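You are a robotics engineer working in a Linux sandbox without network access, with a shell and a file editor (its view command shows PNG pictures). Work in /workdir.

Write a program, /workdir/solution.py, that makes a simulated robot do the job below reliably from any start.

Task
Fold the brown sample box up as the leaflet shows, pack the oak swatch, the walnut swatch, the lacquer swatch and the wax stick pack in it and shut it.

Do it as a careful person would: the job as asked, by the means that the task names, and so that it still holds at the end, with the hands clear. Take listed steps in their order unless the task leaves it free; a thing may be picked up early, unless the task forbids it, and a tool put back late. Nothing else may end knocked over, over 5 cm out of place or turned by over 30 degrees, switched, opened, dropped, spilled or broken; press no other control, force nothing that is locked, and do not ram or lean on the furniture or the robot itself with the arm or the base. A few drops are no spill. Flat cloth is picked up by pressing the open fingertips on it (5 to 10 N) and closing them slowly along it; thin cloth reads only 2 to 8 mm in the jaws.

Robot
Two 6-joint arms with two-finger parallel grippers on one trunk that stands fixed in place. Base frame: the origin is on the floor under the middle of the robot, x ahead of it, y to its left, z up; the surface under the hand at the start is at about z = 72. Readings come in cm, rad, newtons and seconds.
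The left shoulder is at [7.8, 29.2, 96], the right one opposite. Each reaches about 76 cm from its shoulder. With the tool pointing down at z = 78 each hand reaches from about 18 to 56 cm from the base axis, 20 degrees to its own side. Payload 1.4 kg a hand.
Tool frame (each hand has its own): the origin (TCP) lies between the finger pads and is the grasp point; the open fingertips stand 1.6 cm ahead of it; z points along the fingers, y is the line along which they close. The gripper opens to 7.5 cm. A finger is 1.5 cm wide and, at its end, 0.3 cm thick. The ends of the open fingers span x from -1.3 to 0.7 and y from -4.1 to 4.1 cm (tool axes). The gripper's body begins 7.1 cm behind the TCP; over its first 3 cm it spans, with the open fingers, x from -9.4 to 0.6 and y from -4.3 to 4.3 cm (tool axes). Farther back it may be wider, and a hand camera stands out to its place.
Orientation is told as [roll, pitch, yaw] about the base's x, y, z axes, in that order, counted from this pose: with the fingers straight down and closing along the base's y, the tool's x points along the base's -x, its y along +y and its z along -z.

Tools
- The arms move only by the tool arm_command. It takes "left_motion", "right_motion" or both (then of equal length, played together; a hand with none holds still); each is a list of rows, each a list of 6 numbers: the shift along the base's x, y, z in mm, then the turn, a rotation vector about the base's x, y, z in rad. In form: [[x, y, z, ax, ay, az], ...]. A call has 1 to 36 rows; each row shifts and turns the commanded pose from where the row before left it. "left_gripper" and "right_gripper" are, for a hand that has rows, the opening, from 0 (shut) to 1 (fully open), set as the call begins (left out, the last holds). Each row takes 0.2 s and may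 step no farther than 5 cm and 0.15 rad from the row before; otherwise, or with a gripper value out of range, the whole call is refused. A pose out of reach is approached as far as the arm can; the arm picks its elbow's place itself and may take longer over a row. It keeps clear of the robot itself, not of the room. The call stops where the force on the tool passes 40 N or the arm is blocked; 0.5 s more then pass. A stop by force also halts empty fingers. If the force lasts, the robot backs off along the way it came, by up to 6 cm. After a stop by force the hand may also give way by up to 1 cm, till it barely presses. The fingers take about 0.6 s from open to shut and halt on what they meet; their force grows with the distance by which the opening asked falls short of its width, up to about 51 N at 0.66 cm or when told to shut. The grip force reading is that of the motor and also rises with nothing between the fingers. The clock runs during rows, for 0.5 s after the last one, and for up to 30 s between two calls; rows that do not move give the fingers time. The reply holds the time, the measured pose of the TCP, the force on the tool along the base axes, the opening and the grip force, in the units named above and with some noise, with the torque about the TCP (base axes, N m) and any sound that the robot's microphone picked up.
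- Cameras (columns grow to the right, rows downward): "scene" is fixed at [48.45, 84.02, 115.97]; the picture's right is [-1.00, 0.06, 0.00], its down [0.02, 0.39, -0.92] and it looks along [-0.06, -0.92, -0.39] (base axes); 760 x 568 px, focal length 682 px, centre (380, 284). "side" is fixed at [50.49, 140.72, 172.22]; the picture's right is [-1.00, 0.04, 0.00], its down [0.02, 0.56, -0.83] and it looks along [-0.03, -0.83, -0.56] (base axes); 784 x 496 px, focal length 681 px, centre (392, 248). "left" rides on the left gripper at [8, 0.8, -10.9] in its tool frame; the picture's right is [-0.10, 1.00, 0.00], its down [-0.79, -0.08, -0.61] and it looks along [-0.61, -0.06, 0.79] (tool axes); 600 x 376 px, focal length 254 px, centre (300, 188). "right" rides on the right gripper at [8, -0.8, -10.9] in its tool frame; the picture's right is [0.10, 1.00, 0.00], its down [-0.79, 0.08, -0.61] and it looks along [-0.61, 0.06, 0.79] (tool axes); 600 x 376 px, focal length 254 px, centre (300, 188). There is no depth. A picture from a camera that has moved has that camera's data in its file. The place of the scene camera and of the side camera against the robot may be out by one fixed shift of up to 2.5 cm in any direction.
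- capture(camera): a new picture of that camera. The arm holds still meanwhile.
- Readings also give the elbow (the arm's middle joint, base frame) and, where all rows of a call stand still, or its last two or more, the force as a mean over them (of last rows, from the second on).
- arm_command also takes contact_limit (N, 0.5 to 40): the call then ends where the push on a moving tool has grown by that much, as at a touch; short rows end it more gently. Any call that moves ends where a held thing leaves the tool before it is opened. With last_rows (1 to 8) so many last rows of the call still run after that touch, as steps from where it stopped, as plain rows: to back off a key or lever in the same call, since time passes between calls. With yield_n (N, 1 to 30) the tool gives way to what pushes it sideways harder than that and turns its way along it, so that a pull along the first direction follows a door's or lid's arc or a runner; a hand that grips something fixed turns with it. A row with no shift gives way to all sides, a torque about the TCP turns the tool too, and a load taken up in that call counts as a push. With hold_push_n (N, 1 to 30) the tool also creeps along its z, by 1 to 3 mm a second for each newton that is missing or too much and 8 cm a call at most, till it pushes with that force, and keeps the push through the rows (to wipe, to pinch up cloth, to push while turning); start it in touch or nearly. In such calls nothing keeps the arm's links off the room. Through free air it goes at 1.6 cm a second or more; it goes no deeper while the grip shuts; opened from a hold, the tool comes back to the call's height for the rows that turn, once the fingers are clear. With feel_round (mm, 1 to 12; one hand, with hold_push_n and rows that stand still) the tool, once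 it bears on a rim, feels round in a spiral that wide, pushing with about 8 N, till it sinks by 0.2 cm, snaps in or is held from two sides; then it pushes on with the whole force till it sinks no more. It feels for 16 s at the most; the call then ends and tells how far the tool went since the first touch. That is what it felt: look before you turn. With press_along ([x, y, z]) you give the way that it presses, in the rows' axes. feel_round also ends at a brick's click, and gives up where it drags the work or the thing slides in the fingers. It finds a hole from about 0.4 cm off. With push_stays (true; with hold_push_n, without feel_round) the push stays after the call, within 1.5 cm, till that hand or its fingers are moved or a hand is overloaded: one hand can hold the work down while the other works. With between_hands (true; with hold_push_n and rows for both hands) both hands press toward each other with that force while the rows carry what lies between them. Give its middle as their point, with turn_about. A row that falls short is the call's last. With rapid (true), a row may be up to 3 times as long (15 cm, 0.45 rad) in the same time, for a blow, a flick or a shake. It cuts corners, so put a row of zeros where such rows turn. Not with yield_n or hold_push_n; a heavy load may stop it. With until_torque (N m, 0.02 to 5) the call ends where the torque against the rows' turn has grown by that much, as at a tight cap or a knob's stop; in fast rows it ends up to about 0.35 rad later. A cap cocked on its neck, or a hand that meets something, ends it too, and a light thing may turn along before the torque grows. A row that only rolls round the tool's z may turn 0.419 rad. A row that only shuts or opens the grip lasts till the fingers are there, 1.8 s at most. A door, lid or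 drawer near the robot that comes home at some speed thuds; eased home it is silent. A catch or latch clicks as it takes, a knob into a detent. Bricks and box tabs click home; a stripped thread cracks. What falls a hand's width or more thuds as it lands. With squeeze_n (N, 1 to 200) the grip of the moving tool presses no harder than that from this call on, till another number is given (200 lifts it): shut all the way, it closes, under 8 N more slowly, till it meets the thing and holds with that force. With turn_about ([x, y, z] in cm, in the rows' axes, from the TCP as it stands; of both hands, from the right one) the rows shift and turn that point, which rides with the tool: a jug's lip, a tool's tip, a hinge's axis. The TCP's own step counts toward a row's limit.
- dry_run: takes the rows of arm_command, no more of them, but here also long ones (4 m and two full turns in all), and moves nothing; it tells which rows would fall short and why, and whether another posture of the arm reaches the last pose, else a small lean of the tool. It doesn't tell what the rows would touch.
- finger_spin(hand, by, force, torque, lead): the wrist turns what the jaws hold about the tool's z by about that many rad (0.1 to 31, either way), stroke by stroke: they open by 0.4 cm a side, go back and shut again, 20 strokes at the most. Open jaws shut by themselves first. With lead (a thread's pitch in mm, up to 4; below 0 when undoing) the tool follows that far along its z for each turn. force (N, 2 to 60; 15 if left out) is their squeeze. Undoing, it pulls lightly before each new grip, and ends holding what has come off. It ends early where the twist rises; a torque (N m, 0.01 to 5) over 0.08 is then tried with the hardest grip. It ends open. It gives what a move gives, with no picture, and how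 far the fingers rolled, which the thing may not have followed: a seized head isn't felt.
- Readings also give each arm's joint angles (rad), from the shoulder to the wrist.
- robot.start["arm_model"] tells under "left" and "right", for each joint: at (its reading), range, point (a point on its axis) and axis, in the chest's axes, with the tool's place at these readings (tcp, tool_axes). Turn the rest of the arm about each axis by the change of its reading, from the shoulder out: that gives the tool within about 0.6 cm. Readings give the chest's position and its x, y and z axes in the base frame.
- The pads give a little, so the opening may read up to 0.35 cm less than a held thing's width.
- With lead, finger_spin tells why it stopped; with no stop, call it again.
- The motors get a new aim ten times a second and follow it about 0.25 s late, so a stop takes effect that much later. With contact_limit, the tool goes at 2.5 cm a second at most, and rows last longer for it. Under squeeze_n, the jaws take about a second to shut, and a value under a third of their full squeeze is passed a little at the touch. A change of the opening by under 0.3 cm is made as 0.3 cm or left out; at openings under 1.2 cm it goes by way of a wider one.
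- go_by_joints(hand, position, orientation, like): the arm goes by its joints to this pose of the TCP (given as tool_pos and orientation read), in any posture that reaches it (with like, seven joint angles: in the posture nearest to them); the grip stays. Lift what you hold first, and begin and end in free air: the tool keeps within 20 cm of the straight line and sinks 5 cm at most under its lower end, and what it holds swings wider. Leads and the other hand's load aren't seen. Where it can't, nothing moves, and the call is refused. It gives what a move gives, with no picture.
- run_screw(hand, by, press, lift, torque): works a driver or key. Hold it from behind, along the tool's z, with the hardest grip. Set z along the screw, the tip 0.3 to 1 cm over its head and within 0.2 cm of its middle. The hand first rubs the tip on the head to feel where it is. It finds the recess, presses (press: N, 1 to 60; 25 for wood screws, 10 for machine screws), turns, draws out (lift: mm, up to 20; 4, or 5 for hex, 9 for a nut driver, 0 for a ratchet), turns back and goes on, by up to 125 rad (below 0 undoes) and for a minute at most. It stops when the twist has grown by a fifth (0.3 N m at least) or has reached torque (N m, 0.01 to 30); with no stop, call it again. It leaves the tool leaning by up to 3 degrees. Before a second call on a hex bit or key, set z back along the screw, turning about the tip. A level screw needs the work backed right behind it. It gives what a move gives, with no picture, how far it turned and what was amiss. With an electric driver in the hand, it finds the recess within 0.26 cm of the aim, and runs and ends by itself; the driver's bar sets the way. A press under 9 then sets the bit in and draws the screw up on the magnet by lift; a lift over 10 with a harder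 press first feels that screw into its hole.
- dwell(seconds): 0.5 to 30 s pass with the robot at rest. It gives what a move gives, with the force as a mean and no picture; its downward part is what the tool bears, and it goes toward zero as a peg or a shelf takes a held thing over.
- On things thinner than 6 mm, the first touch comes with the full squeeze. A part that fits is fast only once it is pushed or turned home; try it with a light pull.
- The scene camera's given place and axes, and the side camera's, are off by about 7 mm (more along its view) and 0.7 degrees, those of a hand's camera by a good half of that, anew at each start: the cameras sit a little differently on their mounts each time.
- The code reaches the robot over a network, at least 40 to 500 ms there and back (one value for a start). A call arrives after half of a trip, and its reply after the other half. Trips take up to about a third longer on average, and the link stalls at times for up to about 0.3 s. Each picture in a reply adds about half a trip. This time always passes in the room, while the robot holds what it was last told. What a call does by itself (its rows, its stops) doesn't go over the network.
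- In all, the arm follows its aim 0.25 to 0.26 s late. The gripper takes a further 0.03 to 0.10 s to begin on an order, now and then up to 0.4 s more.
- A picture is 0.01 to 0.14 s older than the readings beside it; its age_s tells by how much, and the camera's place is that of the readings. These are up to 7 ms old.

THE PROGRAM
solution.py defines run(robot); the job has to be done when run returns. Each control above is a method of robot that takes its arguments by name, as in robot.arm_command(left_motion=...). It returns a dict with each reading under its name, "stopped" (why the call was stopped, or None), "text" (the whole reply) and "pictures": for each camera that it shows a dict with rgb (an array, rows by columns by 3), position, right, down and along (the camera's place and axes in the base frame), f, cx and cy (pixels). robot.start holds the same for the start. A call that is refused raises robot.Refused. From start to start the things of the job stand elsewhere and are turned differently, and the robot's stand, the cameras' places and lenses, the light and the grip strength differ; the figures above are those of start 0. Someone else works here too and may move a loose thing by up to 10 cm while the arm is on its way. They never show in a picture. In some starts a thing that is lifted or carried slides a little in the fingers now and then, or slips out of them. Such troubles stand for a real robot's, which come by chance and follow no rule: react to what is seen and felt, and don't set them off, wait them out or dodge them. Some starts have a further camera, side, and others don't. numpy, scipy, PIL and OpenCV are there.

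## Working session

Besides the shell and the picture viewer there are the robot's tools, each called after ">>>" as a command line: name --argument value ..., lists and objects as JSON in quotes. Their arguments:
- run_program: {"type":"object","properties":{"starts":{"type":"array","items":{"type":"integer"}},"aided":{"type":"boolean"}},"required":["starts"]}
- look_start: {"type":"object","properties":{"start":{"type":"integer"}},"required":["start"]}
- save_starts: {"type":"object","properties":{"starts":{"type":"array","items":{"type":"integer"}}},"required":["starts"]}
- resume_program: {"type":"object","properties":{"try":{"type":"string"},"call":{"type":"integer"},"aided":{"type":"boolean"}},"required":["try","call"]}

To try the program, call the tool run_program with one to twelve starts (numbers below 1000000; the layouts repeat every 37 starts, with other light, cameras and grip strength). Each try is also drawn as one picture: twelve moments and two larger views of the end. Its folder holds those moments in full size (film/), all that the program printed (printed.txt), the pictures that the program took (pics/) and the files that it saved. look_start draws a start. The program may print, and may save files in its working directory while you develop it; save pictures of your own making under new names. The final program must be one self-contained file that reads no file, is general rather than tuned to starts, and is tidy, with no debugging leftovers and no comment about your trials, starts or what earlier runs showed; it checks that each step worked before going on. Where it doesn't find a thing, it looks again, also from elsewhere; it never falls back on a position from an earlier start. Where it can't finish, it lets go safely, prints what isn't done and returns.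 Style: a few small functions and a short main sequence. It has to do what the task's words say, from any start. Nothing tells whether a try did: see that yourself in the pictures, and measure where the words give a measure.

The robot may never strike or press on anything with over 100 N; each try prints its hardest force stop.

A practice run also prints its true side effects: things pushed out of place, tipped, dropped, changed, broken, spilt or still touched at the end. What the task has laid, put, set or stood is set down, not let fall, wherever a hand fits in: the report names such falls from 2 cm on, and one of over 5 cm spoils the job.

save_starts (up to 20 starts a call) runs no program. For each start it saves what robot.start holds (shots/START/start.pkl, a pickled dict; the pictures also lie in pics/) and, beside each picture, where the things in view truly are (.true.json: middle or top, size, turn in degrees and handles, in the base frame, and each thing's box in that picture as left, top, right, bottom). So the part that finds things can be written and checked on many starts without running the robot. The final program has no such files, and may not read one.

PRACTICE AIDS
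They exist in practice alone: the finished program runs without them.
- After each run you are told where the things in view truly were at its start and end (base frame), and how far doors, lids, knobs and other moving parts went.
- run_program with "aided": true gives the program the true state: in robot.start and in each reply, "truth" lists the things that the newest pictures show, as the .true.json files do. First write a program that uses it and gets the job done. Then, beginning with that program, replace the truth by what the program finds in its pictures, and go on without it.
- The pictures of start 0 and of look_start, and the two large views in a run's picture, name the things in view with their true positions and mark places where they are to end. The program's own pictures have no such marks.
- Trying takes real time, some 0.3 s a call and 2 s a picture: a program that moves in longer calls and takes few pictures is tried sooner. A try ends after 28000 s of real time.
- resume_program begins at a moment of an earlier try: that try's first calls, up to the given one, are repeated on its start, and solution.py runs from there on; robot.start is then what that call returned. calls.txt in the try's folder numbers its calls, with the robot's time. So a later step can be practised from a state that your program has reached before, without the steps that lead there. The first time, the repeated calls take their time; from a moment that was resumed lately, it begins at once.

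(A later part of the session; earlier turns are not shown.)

View /tmp/m.png

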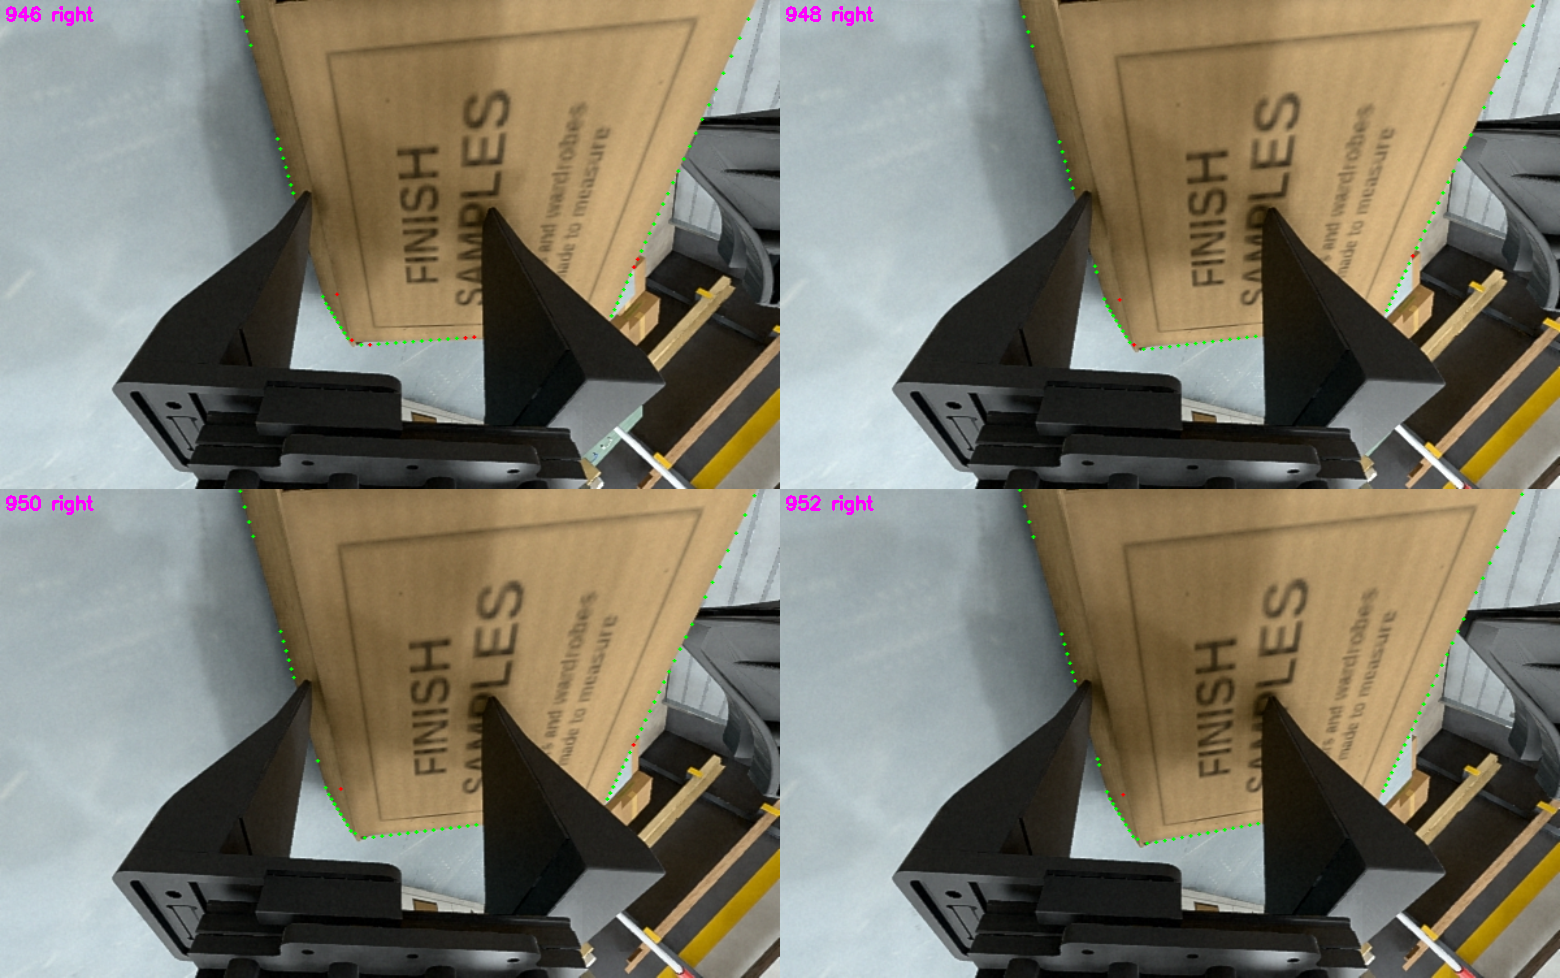

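```bash
cd /workdir && wc -l src/*.py && cat src/g_lid.py
```

```text
   88 src/a_base.py
  148 src/b_model.py
  175 src/c_view.py
  205 src/c_wfind.py
  113 src/d_kin.py
  257 src/e_cell.py
   74 src/e_survey.py
  425 src/f_fold.py
  125 src/g_lid.py
  194 src/h_items.py
 1804 total
# ---- The lid ----

RAISING = ((0, 0), (12, 3), (28, 6), (44, 8), (60, 9), (76, 10))


def raising_route(angles, name, along, tilt, side, last_tilt):
    """A wing, held lightly by its faces so that it can pivot there, draws the lid and the back wall up."""
    flap = Flap(angles, name)
    route = [(approach(flap, along, tilt, side)[0], 3, np.zeros(3))]
    for back, lid in RAISING:
        tip = Flap({**angles, "back": back, "lid": lid}, name).at(flap.now, 0.55 * flap.length, along)
        axes = flap.axes(flap.now, tilt + (last_tilt - tilt) * back / RAISING[-1][0], side)
        route.append(((tip, axes), 0, 1.5 * Flap(angles, "back").way(back + 90) * (back > 0)))
    return route


def plan_raise(cell):
    for (tilt, last_tilt), name, hand, along, side in product(
            ((15, -35), (0, -35), (-15, -42), (30, -35), (-30, -50)), ("wingR", "wingL"), (cell.right, cell.left), (1.5, -0.5), (1, -1)):
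        route = raising_route(cell.angles, name, along, tilt, side, last_tilt)
        if can_follow(hand, route) and not any(hand_meets(pose, 3, card_points({**cell.angles, "back": back, "lid": lid}, [name]))
                                               for (pose, _, _), (back, lid) in zip(route[1:], RAISING)):
            hold = hold_beside(cell.other(hand), [(0, -1), (-4, -1), (4, -1)], hand.room([pose for pose, _, _ in route], 3))
            if hold:
                return hand, name, (along, tilt, side, last_tilt), hold


def raise_lid(cell):
    hand, name, how, hold = arrange(cell, [partial(plan_raise, cell)], "lid")
    note("--- raise", hand.name, name, *how, *hold)  # dev
    hold_down(cell.other(hand), hold)
    take_flap(hand, name, *how[:3], squeeze=16)
    route = raising_route(cell.angles, name, *how)
    follow(hand, route[2:], "back lid " + name, step=1.2, turn=0.07)
    cell.wait(30)
    where(hand, "held", "back", "lid", name)  # dev
    hand.move([route[-2][0], route[-3][0]], step=1.2, turn=0.07, settle=1)
    cell.angles.update(back=resting(RAISING[-1][0]), lid=2)
    let_go(hand, 0.3, back=10, lid=10)
    hand.park()
    cell.other(hand).back_off(7)


def on_lid(back, lid, axes, radius=6.3):
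    """The open hand with its front finger at the lid's outside; near the end, the rear one is behind the back wall."""
    flap = Flap({**dict.fromkeys(HINGES, 0), "back": back}, "lid")
    inward = flap.way(lid + 90)
    tip = flap.at(lid, flap.length, 0, -0.4) + 3 * axes[:, 2] if back + lid < 75 else flap.at(lid, radius, 0, -0.4)
    return finger_pose(tip + 0.3 * Y, axes, 7.4, -Y), 7.4, 22 / (14 if back + lid < 75 else radius) * inward


def shutting_route(angles, lean, toward, turn):
    """The hand goes behind the lid and lays it over until the tuck flap hangs just before the front wall."""
    axes = tool_axes(leaning(heading(toward), lean), heading(turn))
    route = [on_lid(angles["back"] + (88 - angles["back"]) * share, angles["lid"] + (10 - angles["lid"]) * share, axes, 11.5)
             for share in np.linspace(0, 1, 6)]
    route += [on_lid(89, lid, axes, radius) for lid, radius in ((20, 9), (30, 7), (42, 6.3), (54, 6.3), (63, 6.3), (70, 6.3))]
    tip = route[0][0][0] + 2 * Y
    return [((tip - 7 * axes[:, 2], axes), 7.4, np.zeros(3)), ((tip, axes), 7.4, np.zeros(3))] + route


def bracing_route(axes):
    """The slightly open fingertips bear on the outer edge of the front wall's top."""
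    return [((vec(0, -7.25, 4.9) - back * axes[:, 2], axes), 0.9, vec(0, push / 4, -push)) for back, push in ((7, 0), (1.3, 0), (0, 3), (0, 15))]


def on_tuck(lid, tuck, axes, push, back=0.0):
    flap = Flap({**dict.fromkeys(HINGES, 0), "back": 90, "lid": lid}, "tuck")
    return (flap.at(tuck, 2.5, 0, -0.35) - back * axes[:, 2], axes), 0.9, push * flap.way(tuck + 90)


def plan_shut(cell):
    braces = (tool_axes(leaning(heading(toward), 45), heading(turn)) for toward, turn in product((-90, -70, -110), (0, 180, -25)))
    brace = next((axes for axes in braces if can_follow(cell.left, bracing_route(axes) + [on_tuck(70, 60, axes, 0, 4), on_tuck(70, 105, axes, 6)])), None)
    for how in product((30, 24), (90, 75), (0, -12, 12)):
        route = shutting_route(cell.angles, *how)
        if brace is not None and can_follow(cell.right, route + [(route[-1][0], 7.4, -15 * Z)]):
            return how, brace


def shut_lid(cell):
    how, brace = arrange(cell, [partial(plan_shut, cell)], "lid")
    note("--- shut", *how, brace[:, 2], brace[:, 0])  # dev
    hand, holder, route = cell.right, cell.left, bracing_route(brace)
    hand.park()
    holder.travel(*route[0][:2])
    holder.look(0.4, back=6)
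    holder.move([route[1][0]], step=1.5)
    holder.trim()
    follow(holder, route[2:], "front", step=0.8, settle=1)
    hand.travel(*shutting_route(cell.angles, *how)[0][:2])
    hand.look(0.3, back=6, lid=6)
    route = shutting_route(cell.angles, *how)
    hand.move([route[1][0]])
    hand.trim(0.3)
    follow(hand, route[2:-1], "back lid", step=1.2)
    holder.back_off(6)
    follow(hand, route[-1:], "back lid tuck", step=1.2)
    holder.move([on_tuck(70, cell.angles["tuck"], brace, 0, 4)[0]], step=1.5)
    cell.angles.update(back=90, lid=68)
    with suppress(Lost):
        holder.look(0.3, lid=5, tuck=5)
    tuck_in(cell, route[-1][0][1], brace)


def tuck_in(cell, axes, brace):
    hand, holder = cell.right, cell.left
    lid, start = cell.angles["lid"], cell.angles["tuck"]
    holder.move([on_tuck(lid, start, brace, 0, 1)[0]], step=1)
    holder.trim(0.2)
    for lid, tuck, push in ((lid, start + 8, 1.5), (lid, 80, 3), (lid, 92, 4.5), (70, 103, 5.5), (73, 105, 5.5), (77, 104, 5.5), (81, 100, 4)):
        (over, _, press), (before, _, force) = on_lid(89, lid, axes), on_tuck(lid, tuck, brace, push)
        cell.move({hand: [hand.pushing(over, press - 0.8 * force[1] * Y)], holder: [holder.pushing(before, force)]}, {}, step=0.5, settle=1)
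        where(hand, "tuck", "back", "lid", "tuck")  # dev
        where(holder, "    ", "-")  # dev
    tip = holder.pose[0]
    cell.move({hand: [hand.pushing(over, 2 * press)], holder: [(tip, brace), (tip - 5 * brace[:, 2], brace)]}, {}, step=1)
    where(hand, "left off", "back", "lid", "tuck")  # dev
    over = on_lid(89, 90, axes)[0]
    follow(hand, [(over, 7.4, -force * Z) for force in (7, 11, 15)], "back lid tuck wingR wingL", step=0.8, settle=1)
    cell.wait(30)
    where(hand, "held", "back", "lid", "tuck")  # dev
    cell.angles.update(back=90, lid=90, tuck=88)
    hand.move([over, (over[0] + 0.7 * Y - 8 * axes[:, 2], axes)], step=1)
    hand.look(1, lid=10, back=4)
```

```bash
cd /workdir && cat src/a_base.py src/b_model.py src/e_cell.py
```

```text
import re
from contextlib import contextmanager, suppress
from copy import copy
from functools import cached_property, lru_cache, partial
from itertools import product

import cv2
import numpy as np
from scipy.ndimage import distance_transform_edt, gaussian_filter1d, map_coordinates
from scipy.optimize import minimize
from scipy.spatial.distance import cdist
from scipy.spatial.transform import Rotation

HANDS = ("left", "right")
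DOWN = np.diag([-1.0, 1.0, -1.0])
X, Y, Z = np.eye(3)
TIP = 1.6
CARD = 0.3
TABLE = 72.0


def vec(*values):
    return np.array(values, float)


def unit(v):
    return v / np.maximum(np.linalg.norm(v, axis=-1, keepdims=True), 1e-9)


def rot(v):
    angle = float(np.sqrt(v[0] ** 2 + v[1] ** 2 + v[2] ** 2))
    if angle < 1e-12:
        return np.eye(3)
    k = np.array([[0, -v[2], v[1]], [v[2], 0, -v[0]], [-v[1], v[0], 0]]) / angle
    return np.eye(3) + np.sin(angle) * k + (1 - np.cos(angle)) * k @ k


def rotvec(matrix):
    return Rotation.from_matrix(matrix).as_rotvec()


def turn_z(degrees):
    return rot([0, 0, np.radians(degrees)])


def heading(degrees):
    return vec(np.cos(np.radians(degrees)), np.sin(np.radians(degrees)), 0)


def bearing(v):
    return np.degrees(np.arctan2(v[1], v[0]))


def wrap(degrees, period=360):
    return (degrees + period / 2) % period - period / 2


def ramp(values, none, full):
    return np.clip((values - none) / (full - none), 0, 1)


def tool_axes(back, camera):
    """The tool's axes when its body lies toward `back` of the fingertips and its camera toward `camera`."""
    z = -unit(back)
    x = unit(camera - (camera @ z) * z)
    return np.array([x, np.cross(z, x), z]).T


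def leaning(toward, degrees):
    return np.cos(np.radians(degrees)) * Z + np.sin(np.radians(degrees)) * toward


class Failed(Exception):
    """A step did not work."""


class Slipped(Failed):
    """What the fingers held has left them."""


class Lost(Failed):
    """A thing is not seen where it should be."""


class Moved(Failed):
    """An item was found in a new place."""


# ---- The box: panels in the flat blank's frame (cm; x to its right, y to the lid) ----

def mirrored(half):
    return half + [(-x, y) for x, y in half[::-1]]


def make_panels():
    """name: (parent, point on the hinge, outward direction, outline)."""
    panels = {
        "floor": (None, (0, 0), (0, 1), mirrored([(8.65, -7.66), (8.65, 7.66)])),
        "front": ("floor", (0, -7.66), (0, -1), mirrored([(8.75, -12.36), (8.75, -7.66)])),
        "top": ("front", (0, -12.36), (0, -1), mirrored([(8.35, -13.04), (8.35, -12.36)])),
        "inner": ("top", (0, -13.04), (0, -1), mirrored([
            (3.0, -17.55), (3.15, -17.85), (6.3, -17.85), (6.45, -17.55), (8.02, -17.55), (8.35, -13.04)])),
        "back": ("floor", (0, 7.66), (0, 1), mirrored([(8.5, 7.66), (8.5, 12.38)])),
        "lid": ("back", (0, 12.38), (0, 1), mirrored([(8.15, 12.38), (8.15, 26.65)])),
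        "tuck": ("lid", (0, 26.65), (0, 1), mirrored([(7.75, 26.65), (6.55, 30.6)]))}
    for tag, s in (("R", 1), ("L", -1)):
        for name, parent, point, out, outline in (
                ("side", "floor", (8.65, 0), (1, 0), [(8.65, -7.33), (13.35, -7.33), (13.35, 7.33), (8.65, 7.33)]),
                ("fear", "side" + tag, (11, -7.33), (0, -1),
                 [(8.95, -13.3), (12.05, -13.3), (13.17, -11.4), (13.17, -7.33), (8.95, -7.33)]),
                ("bear", "side" + tag, (11, 7.33), (0, 1),
                 [(8.95, 7.33), (13.17, 7.33), (13.17, 10.85), (12.05, 12.75), (8.95, 12.75)]),
                ("wing", "lid", (8.15, 19.5), (1, 0),
                 [(8.15, 13.0), (9.15, 13.3), (10.1, 14.05), (11.1, 15.35), (12.08, 17.05), (12.08, 24.5), (8.15, 25.95)])):
            panels[name + tag] = (parent, (s * point[0], point[1]), (s * out[0], out[1]),
                                  [(s * x, y) for x, y in outline][::s])
    return {name: (parent, vec(*point, CARD / 2), vec(*out, 0), np.array(outline, float))
            for name, (parent, point, out, outline) in panels.items()}


PANELS = make_panels()
NAMES = list(PANELS)
HINGES = [name for name in NAMES[1:] if name != "top"]
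SLOTS = [np.array([(s * 2.9, -7.28), (s * 2.9, -6.76), (s * 6.6, -6.76), (s * 6.6, -7.28)][::s]) for s in (1, -1)]


def panel_frames(angles):
    """Each panel's turn and shift in the box frame, for hinge angles in degrees.

    The inner wall's angle is shared between the two creases of the wall's top.
    """
    frames = {"floor": (np.eye(3), np.zeros(3))}
    angles = {**angles, "top": angles["inner"] / 2, "inner": angles["inner"] / 2}
    for name in NAMES[1:]:
        parent, point, out, _ = PANELS[name]
        turn, shift = frames[parent]
        fold = rot(vec(out[1], -out[0], 0) * np.radians(angles[name]))
        frames[name] = (turn @ fold, shift + turn @ (point - fold @ point))
    return frames


def inside(outline, points):
    x, y = points[..., 0, None], points[..., 1, None]
    a, b = outline, np.roll(outline, -1, 0)
    rise = np.where(a[:, 1] == b[:, 1], 1e-9, b[:, 1] - a[:, 1])
    crossed = ((a[:, 1] > y) != (b[:, 1] > y)) & (x < a[:, 0] + (y - a[:, 1]) * (b[:, 0] - a[:, 0]) / rise)
    return crossed.sum(-1) % 2 == 1


def make_rim():
    """Points along all panel edges: panel, place, outward normal, and whether the edge is a cut."""
    rim = []
    loops = [(i, PANELS[name][3]) for i, name in enumerate(NAMES)] + [(0, slot) for slot in SLOTS]
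    for index, outline in loops:
        for a, b in zip(outline, np.roll(outline, -1, 0)):
            length = np.linalg.norm(b - a)
            if length < 0.9:
                continue
            normal = vec(b[1] - a[1], a[0] - b[0]) / length
            for t in np.linspace(0.35 / length, 1 - 0.35 / length, int(length * 2)):
                point = a + t * (b - a)
                joined = any(inside(p[3], point + 0.05 * normal) for i, p in enumerate(PANELS.values()) if i != index)
                rim.append((index, *point, CARD / 2, *normal, 0, not joined))
    rim = np.array(rim)
    return rim[:, 0].astype(int), rim[:, 1:4], rim[:, 4:7], rim[:, 7] > 0


RIM_PANEL, RIM_POINT, RIM_NORMAL, RIM_CUT = make_rim()


def make_grid():
    """Points all over each panel."""
    grid = np.mgrid[-13.3:13.4:0.7, -17.8:30.6:0.7, CARD / 2:CARD].reshape(3, -1).T
    return {name: np.r_[grid[inside(PANELS[name][3], grid)], RIM_POINT[RIM_PANEL == i]] for i, name in enumerate(NAMES)}


GRID = make_grid()


def card_points(angles, without=()):
    frames = panel_frames(angles)
    return np.concatenate([GRID[name] @ frames[name][0].T + frames[name][1] for name in NAMES if name not in without])


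def card_depths(frames, eye, points):
    """For each panel, where the rays from the eye through the points meet it (1 is at the point)."""
    depths = np.full((len(NAMES), len(points)), np.inf)
    for i, name in enumerate(NAMES):
        turn, shift = frames[name]
        start, ray = (eye - shift) @ turn, (points - eye) @ turn
        face = CARD if start[2] > CARD / 2 else 0.0
        t = (face - start[2]) / np.where(ray[:, 2] == 0, 1e-9, ray[:, 2])
        spot = start + t[:, None] * ray
        hit = (t > 0) & inside(PANELS[name][3], spot)
        if i == 0:
            hit &= ~(inside(SLOTS[0], spot) | inside(SLOTS[1], spot))
        depths[i, hit] = t[hit]
    return depths


def visible_edges(angles, eye):
    """Places where, seen from the eye, the card borders on the background or shows its flutes before other card.

    Returns the panels, the points, the edges' directions, directions that lead off the card, and which are flutes.
    """
    frames = panel_frames(angles)
    turns = np.array([frames[name][0] for name in NAMES])[RIM_PANEL]
    shifts = np.array([frames[name][1] for name in NAMES])[RIM_PANEL]
    middle = np.einsum("nij,nj->ni", turns, RIM_POINT) + shifts
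    out, up = np.einsum("nij,nj->ni", turns, RIM_NORMAL), turns[:, :, 2]
    along, view, reach = np.cross(up, out), unit(eye - middle), np.linalg.norm(eye - middle, axis=1)
    across = unit(np.cross(along, view))
    across *= np.sign((across * out).sum(1))[:, None]
    cut = RIM_CUT * CARD * (view * out).sum(1) / reach
    outer = middle + CARD / 2 * np.where(RIM_CUT[:, None], up * (np.sign((up * across).sum(1)) * np.where(cut > 0.004, 0.4, 1))[:, None], across)
    own = RIM_PANEL[None] == np.arange(len(NAMES))[:, None]
    shown = np.where(own, np.inf, card_depths(frames, eye, middle - across * 0.1)).min(0) > 1 - 0.25 / reach
    behind = np.where(own & (RIM_PANEL > 0), np.inf, card_depths(frames, eye, outer + across * 0.2)).min(0)
    rim = shown & np.isinf(behind) & ((cut > 0.004) | (np.abs((view * up).sum(1)) > 0.1))
    flutes = shown & (np.abs(RIM_NORMAL[:, 0]) > 0.5) & (behind > 1) & (cut > np.where(np.isinf(behind), 0.009, 0.004))
    both = np.r_[np.flatnonzero(rim), np.flatnonzero(flutes)]
    return RIM_PANEL[both], np.r_[outer[rim], middle[flutes]], along[both], across[both], np.arange(len(both)) >= rim.sum()


def carried_by(hinge):
    """Which panels turn with a hinge."""
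    moved = {hinge}
    for name in NAMES:
        if PANELS[name][0] in moved:
            moved.add(name)
    return np.array([name in moved for name in NAMES])


CARRIED = {hinge: carried_by(hinge) for hinge in HINGES}


# ---- The robot; poses are (fingertip, tool axes) in the box frame, whose z is 0 on the table ----

def stacked(path):
    return np.array([pose[0] for pose in path]), np.array([pose[1] for pose in path])


class Hand:
    def __init__(self, cell, name):
        self.cell, self.name = cell, name
        self.arm = Kinematics(cell.reply, name)
        self.offset, self.twist, self.lead = np.zeros(3), np.eye(3), np.zeros(3)
        self.command = self.read()
        tip, axes = self.command
        self.mount = camera_mount([cell.reply["pictures"][name]], (tip - TIP * axes[:, 2], axes))

    def reading(self, key):
        return np.array(self.cell.reply[f"{self.name}_{key}"])

    @property
    def width(self):
        return float(self.reading("gripper_width"))

    @property
    def force(self):
        return self.reading("contact_force") @ self.cell.turn

    def read(self):
        axes = Rotation.from_euler("xyz", self.reading("orientation")).as_matrix() @ DOWN
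        return self.reading("tool_pos") + TIP * axes[:, 2], axes

    def to_box(self, pose):
        return (pose[0] + self.offset - self.cell.origin) @ self.cell.turn, self.cell.turn.T @ self.twist @ pose[1]

    def to_base(self, pose):
        return pose[0] @ self.cell.turn.T + self.cell.origin - self.offset, self.twist.T @ self.cell.turn @ pose[1]

    @property
    def pose(self):
        return self.to_box(self.read())

    @property
    def aim(self):
        tip, axes = self.to_box(self.command)
        return tip - self.lead, axes

    def finger(self, toward):
        """Where the inner edge of the fingertip on that side is."""
        tip, axes = self.pose
        return tip + axes[:, 1] * np.sign(axes[:, 1] @ toward) * self.width / 2

    def toward_shoulder(self, spot):
        return unit(((self.arm.points[0] - self.cell.origin) @ self.cell.turn - spot) * vec(1, 1, 0))

    def obstructed(self, tips, axes, width):
        """At which of these poses (base frame) the hand meets something that stands on the table."""
        points = tips[:, None] + hand_points(width) @ axes.transpose(0, 2, 1) + self.offset
        return self.cell.table.meets(points).any(1) & (tips[:, 2] + self.offset[2] > TABLE - 0.5)

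    def follows(self, path, width=7.5):
        """How many of these poses, from the first on, the arm can take with a little to spare."""
        tips, axes = self.to_base(stacked(path))
        count = int(np.cumprod(self.arm.spare(tips, axes, width + 0.6) > self.cell.margin).sum())
        return count and int(np.cumprod(~self.obstructed(tips[:count], axes[:count], width)).sum())

    def reaches(self, path, width=7.5):
        return self.follows(path, width) == len(path)

    def room(self, path, width):
        """The room that the arm takes along these poses."""
        return np.concatenate([self.arm.shape(*self.to_base(pose), width) for pose in path])

    def pushing(self, pose, force, lever=(0, 0, 0)):
        turn = self.cell.turn
        return self.to_box(self.arm.pushing(*self.to_base(pose), turn @ force, turn @ vec(*lever)))

    def rows(self, path, step, turn):
        """For each pose, the rows that lead to it."""
        rows, (tip, axes) = [], self.command
        for pose in path:
            new_tip, new_axes = self.to_base((pose[0] + self.lead, pose[1]))
            shift = new_tip - tip - TIP * (new_axes[:, 2] - axes[:, 2])
            spin = rotvec(new_axes @ axes.T)
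            count = int(max(1, np.ceil(np.linalg.norm(shift) / step), np.ceil(np.linalg.norm(spin) / turn)))
            rows.append([np.r_[10 * shift, spin] / count] * count)
            tip, axes = new_tip, new_axes
        return rows

    def follow(self, rows):
        tip, axes = self.command
        for row in rows:
            turned = rot(row[3:]) @ axes
            tip, axes = tip + row[:3] / 10 + TIP * (turned[:, 2] - axes[:, 2]), turned
        self.command = tip, axes

    def move(self, path, width=None, **options):
        self.cell.move({self: path}, {} if width is None else {self: width}, **options)

    def trim(self, within=0.15, most=1.5):
        """Bring the hand to where it is aimed, by leading the soft joints."""
        pose = self.aim
        for _ in range(4):
            miss = pose[0] - self.pose[0]
            if np.linalg.norm(miss) < within:
                break
            self.lead = np.clip(self.lead + miss, -most, most)
            self.move([pose])
        note("  trim", self.cell.robot.n, self.lead, (pose[0] - self.pose[0]), np.degrees(rotvec(pose[1] @ self.pose[1].T)).round(1))  # dev

    def arc(self, start, goal, rise):
        """Poses (base frame) that lead evenly in the joints from one pose to another, rising on the way."""
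        low, high = self.arm.limits.T
        corners = [np.clip(self.arm.inverse(tip + lift * Z, axes), low + 0.06 * (lift > 0), high - 0.06 * (lift > 0))
                   for (tip, axes), lift in ((start, 0), (start, rise), (goal, rise), (goal, 0))]
        return [self.arm.forward(joints)[:2] for a, b in zip(corners, corners[1:])
                for joints in np.linspace(a, b, int(np.ceil(np.abs(b - a).max() / 0.1 - 0.01)) + 1)[1:]] + [goal]

    def hazards(self, path, width, card, other, load):
        """At how many of these poses (base frame) the arm comes too near to anything."""
        tips, axes = stacked(path)
        count = self.obstructed(tips, axes, width).sum() + (trunk_gap(tips, axes, width) < 0).sum()
        for pose in path:
            tip, own = self.to_box(pose)
            count += hand_meets((tip + own[:, 2], own), width, card, 1.0) or tip[2] < 3
            count += gap(self.arm.shape(*pose, width), other) < 2.5
            count += load and ((np.linalg.norm((card - tip)[:, :2], axis=1) < 4.5) & (card[:, 2] > tip[2] - 1.8)).any()
        return count

    def travel(self, pose, width=None, load=False):
        """Go through free air to a pose."""
        cell, wide = self.cell, round(max(self.width, width or 0), 1)
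        if self.arm.spare(*self.to_base(pose), self.width if width is None else width) < -0.02:
            raise Failed(f"the {self.name} hand cannot reach {np.round(pose[0])}")
        other = cell.other(self)
        card, other = card_points(cell.angles), other.arm.shape(*other.read(), round(other.width, 1))
        path = min((self.arc(self.command, self.to_base(pose), rise) for rise in (0, 4, 9, 15, 22)),
                   key=lambda path: 100 * self.hazards(path, wide, card, other, load) + len(path))
        note("  hazards", self.name, self.hazards(path, wide, card, other, load)) if self.hazards(path, wide, card, other, load) else 0  # dev
        self.lead = np.zeros(3)
        self.move([self.to_box(pose) for pose in path], width, step=2.5 if load else 4.5, turn=0.1 if load else 0.145, carrying=load)
        tip, axes = self.read()
        if np.linalg.norm(tip - self.command[0]) > 2.5 or np.linalg.norm(rotvec(axes @ self.command[1].T)) > 0.12:
            note("resync", self.name, tip - self.command[0])  # dev
            self.command = tip, axes

    def back_off(self, distance, width=None):
        """Draw the fingers back along themselves, without any push."""
        tip, axes = self.pose
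        with suppress(Failed):
            self.move([(tip, axes), (tip - distance * axes[:, 2], axes)], width)

    def park(self):
        tip = vec(27, 33 if self.name == "left" else -33, 98)
        if np.linalg.norm(self.command[0] - tip) > 3:
            self.travel(self.to_box((tip, DOWN)))

    def view(self):
        """A picture of the hand's camera, placed in the box frame."""
        view = View(self.cell.robot.capture(camera=self.name)["pictures"][self.name], self)
        tip, axes = self.pose
        view.eye, view.axes, view.reading = tip + axes @ (self.mount[0] - TIP * Z), axes @ self.mount[1], self.read()
        return view

    def seen_pose(self, view):
        axes = view.axes @ self.mount[1].T
        return view.eye - axes @ (self.mount[0] - TIP * Z), axes

    def errors(self, view):
        """The offset and the twist of the arm's readings, from a view that was fitted to the box."""
        tip, axes = self.seen_pose(view)
        return self.cell.in_base(tip) - view.reading[0], self.cell.turn @ axes @ view.reading[1].T

    def look(self, slid=0.0, **unsure):
        """Measure where the hand is against the box, and the hinges named (each with how unsure it is, in degrees).

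        slid tells how far (cm) the box may have slid.
        """
        cell, view, (tip, axes), angles = self.cell, self.view(), self.pose, dict(self.cell.angles)
        before = dict(cell.angles), view.eye, view.axes  # dev
        share = fit_close(view, angles, tip, slid, unsure)
        if share < (0.3 if cell.just_surveyed else 0.55):
            looked(self, view, before, slid, unsure, share)  # dev
            raise Lost("the box is not where it should be")
        cell.angles, cell.just_surveyed = angles, False
        (seen, seen_axes), blame = self.seen_pose(view), slid ** 2 / (slid ** 2 + 0.3 ** 2)
        anchor = cell.origin + cell.turn @ tip
        cell.turn = cell.turn @ rot(-blame * rotvec(seen_axes @ axes.T)[2] * Z)
        cell.origin = anchor - cell.turn @ (tip + blame * (seen - tip) * vec(1, 1, 0))
        self.offset, self.twist = self.errors(view)
        drift = 0.1 * (cell.left.offset + cell.right.offset) * vec(1, 1, 0)
        cell.origin, cell.left.offset, cell.right.offset = cell.origin - drift, cell.left.offset - drift, cell.right.offset - drift
        looked(self, view, before, slid, unsure, share)  # dev


class Cell:
    def __init__(self, robot):
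        self.robot, self.reply = robot, robot.start
        self.origin, self.turn = vec(40, 0, TABLE), np.eye(3)
        self.angles, self.margin, self.clicks = dict.fromkeys(HINGES, 0.0), 0.04, 0
        self.table, self.items, self.packed, self.just_surveyed = Table(), {}, {}, False
        self.left, self.right = Hand(self, "left"), Hand(self, "right")

    @property
    def yaw(self):
        return np.degrees(np.arctan2(self.turn[1, 0], self.turn[0, 0]))

    def wait(self, seconds):
        self.reply = self.robot.dwell(seconds=seconds)

    def in_base(self, points):
        return points @ self.turn.T + self.origin

    def item(self, name):
        """Where an item lies on the table, in the box frame."""
        spot, yaw = self.items[name]
        return (spot - self.origin) @ self.turn, yaw - self.yaw

    def note_item(self, name, place):
        """Note where an item lies on the table (box frame), or with None that it does not."""
        self.items.pop(name, None)
        if place:
            self.items[name] = self.in_base(place[0] * vec(1, 1, 0)), place[1] + self.yaw
        self.table.lay_out([spot for spot, _ in self.items.values()])

    def other(self, hand):
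        return self.left if hand is self.right else self.right

    def play(self, rows, count, options):
        """Run the hands' rows. Returns None, or else the row at which they stopped and why."""
        for start in range(0, count, 36):
            part = {hand: (own + [np.zeros(6)] * count)[start:min(start + 36, count)] for hand, own in rows.items()}
            self.reply = self.robot.arm_command(**{hand.name + "_motion": [row.tolist() for row in own]
                                                   for hand, own in part.items()}, **options)
            self.clicks += self.reply["text"].count("click")
            why = self.reply["stopped"]
            for hand in (self.left, self.right):
                hand.follow(part.get(hand, ()))
                if why or hand.name + " hand out of reach" in self.reply["text"]:
                    hand.command = hand.read()
            if why or "out of reach" in self.reply["text"]:
                row = re.search(r"row (\d+)", why or "")
                return start + (int(row[1]) if row else count), why or "a pose was out of reach"

    def move(self, paths, widths, step=2.5, turn=0.12, settle=0, carrying=False, **options):
        """Move the hands through their poses; the widths are in cm. Unless carrying, card may leave the fingers."""
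        options.update({hand.name + "_gripper": min(max(width / 7.5, 0), 1) for hand, width in widths.items()})
        idle = {hand: [hand.aim] for hand in (self.left, self.right) if hand not in paths}
        for _ in range(5):
            legs = {hand: hand.rows(path, step, turn) for hand, path in paths.items()}
            rows = {hand: sum(own, []) for hand, own in legs.items()}
            stop = self.play(rows, max(map(len, rows.values())) + settle, options)
            if not stop:
                return
            if carrying or "left the tool" not in stop[1]:
                break
            paths = {**idle, **{hand: path[min(np.searchsorted(np.cumsum([*map(len, legs[hand])]), stop[0]), len(path) - 1):]
                                for hand, path in paths.items()}}
        raise (Slipped if "left the tool" in stop[1] else Failed)(stop[1])
```

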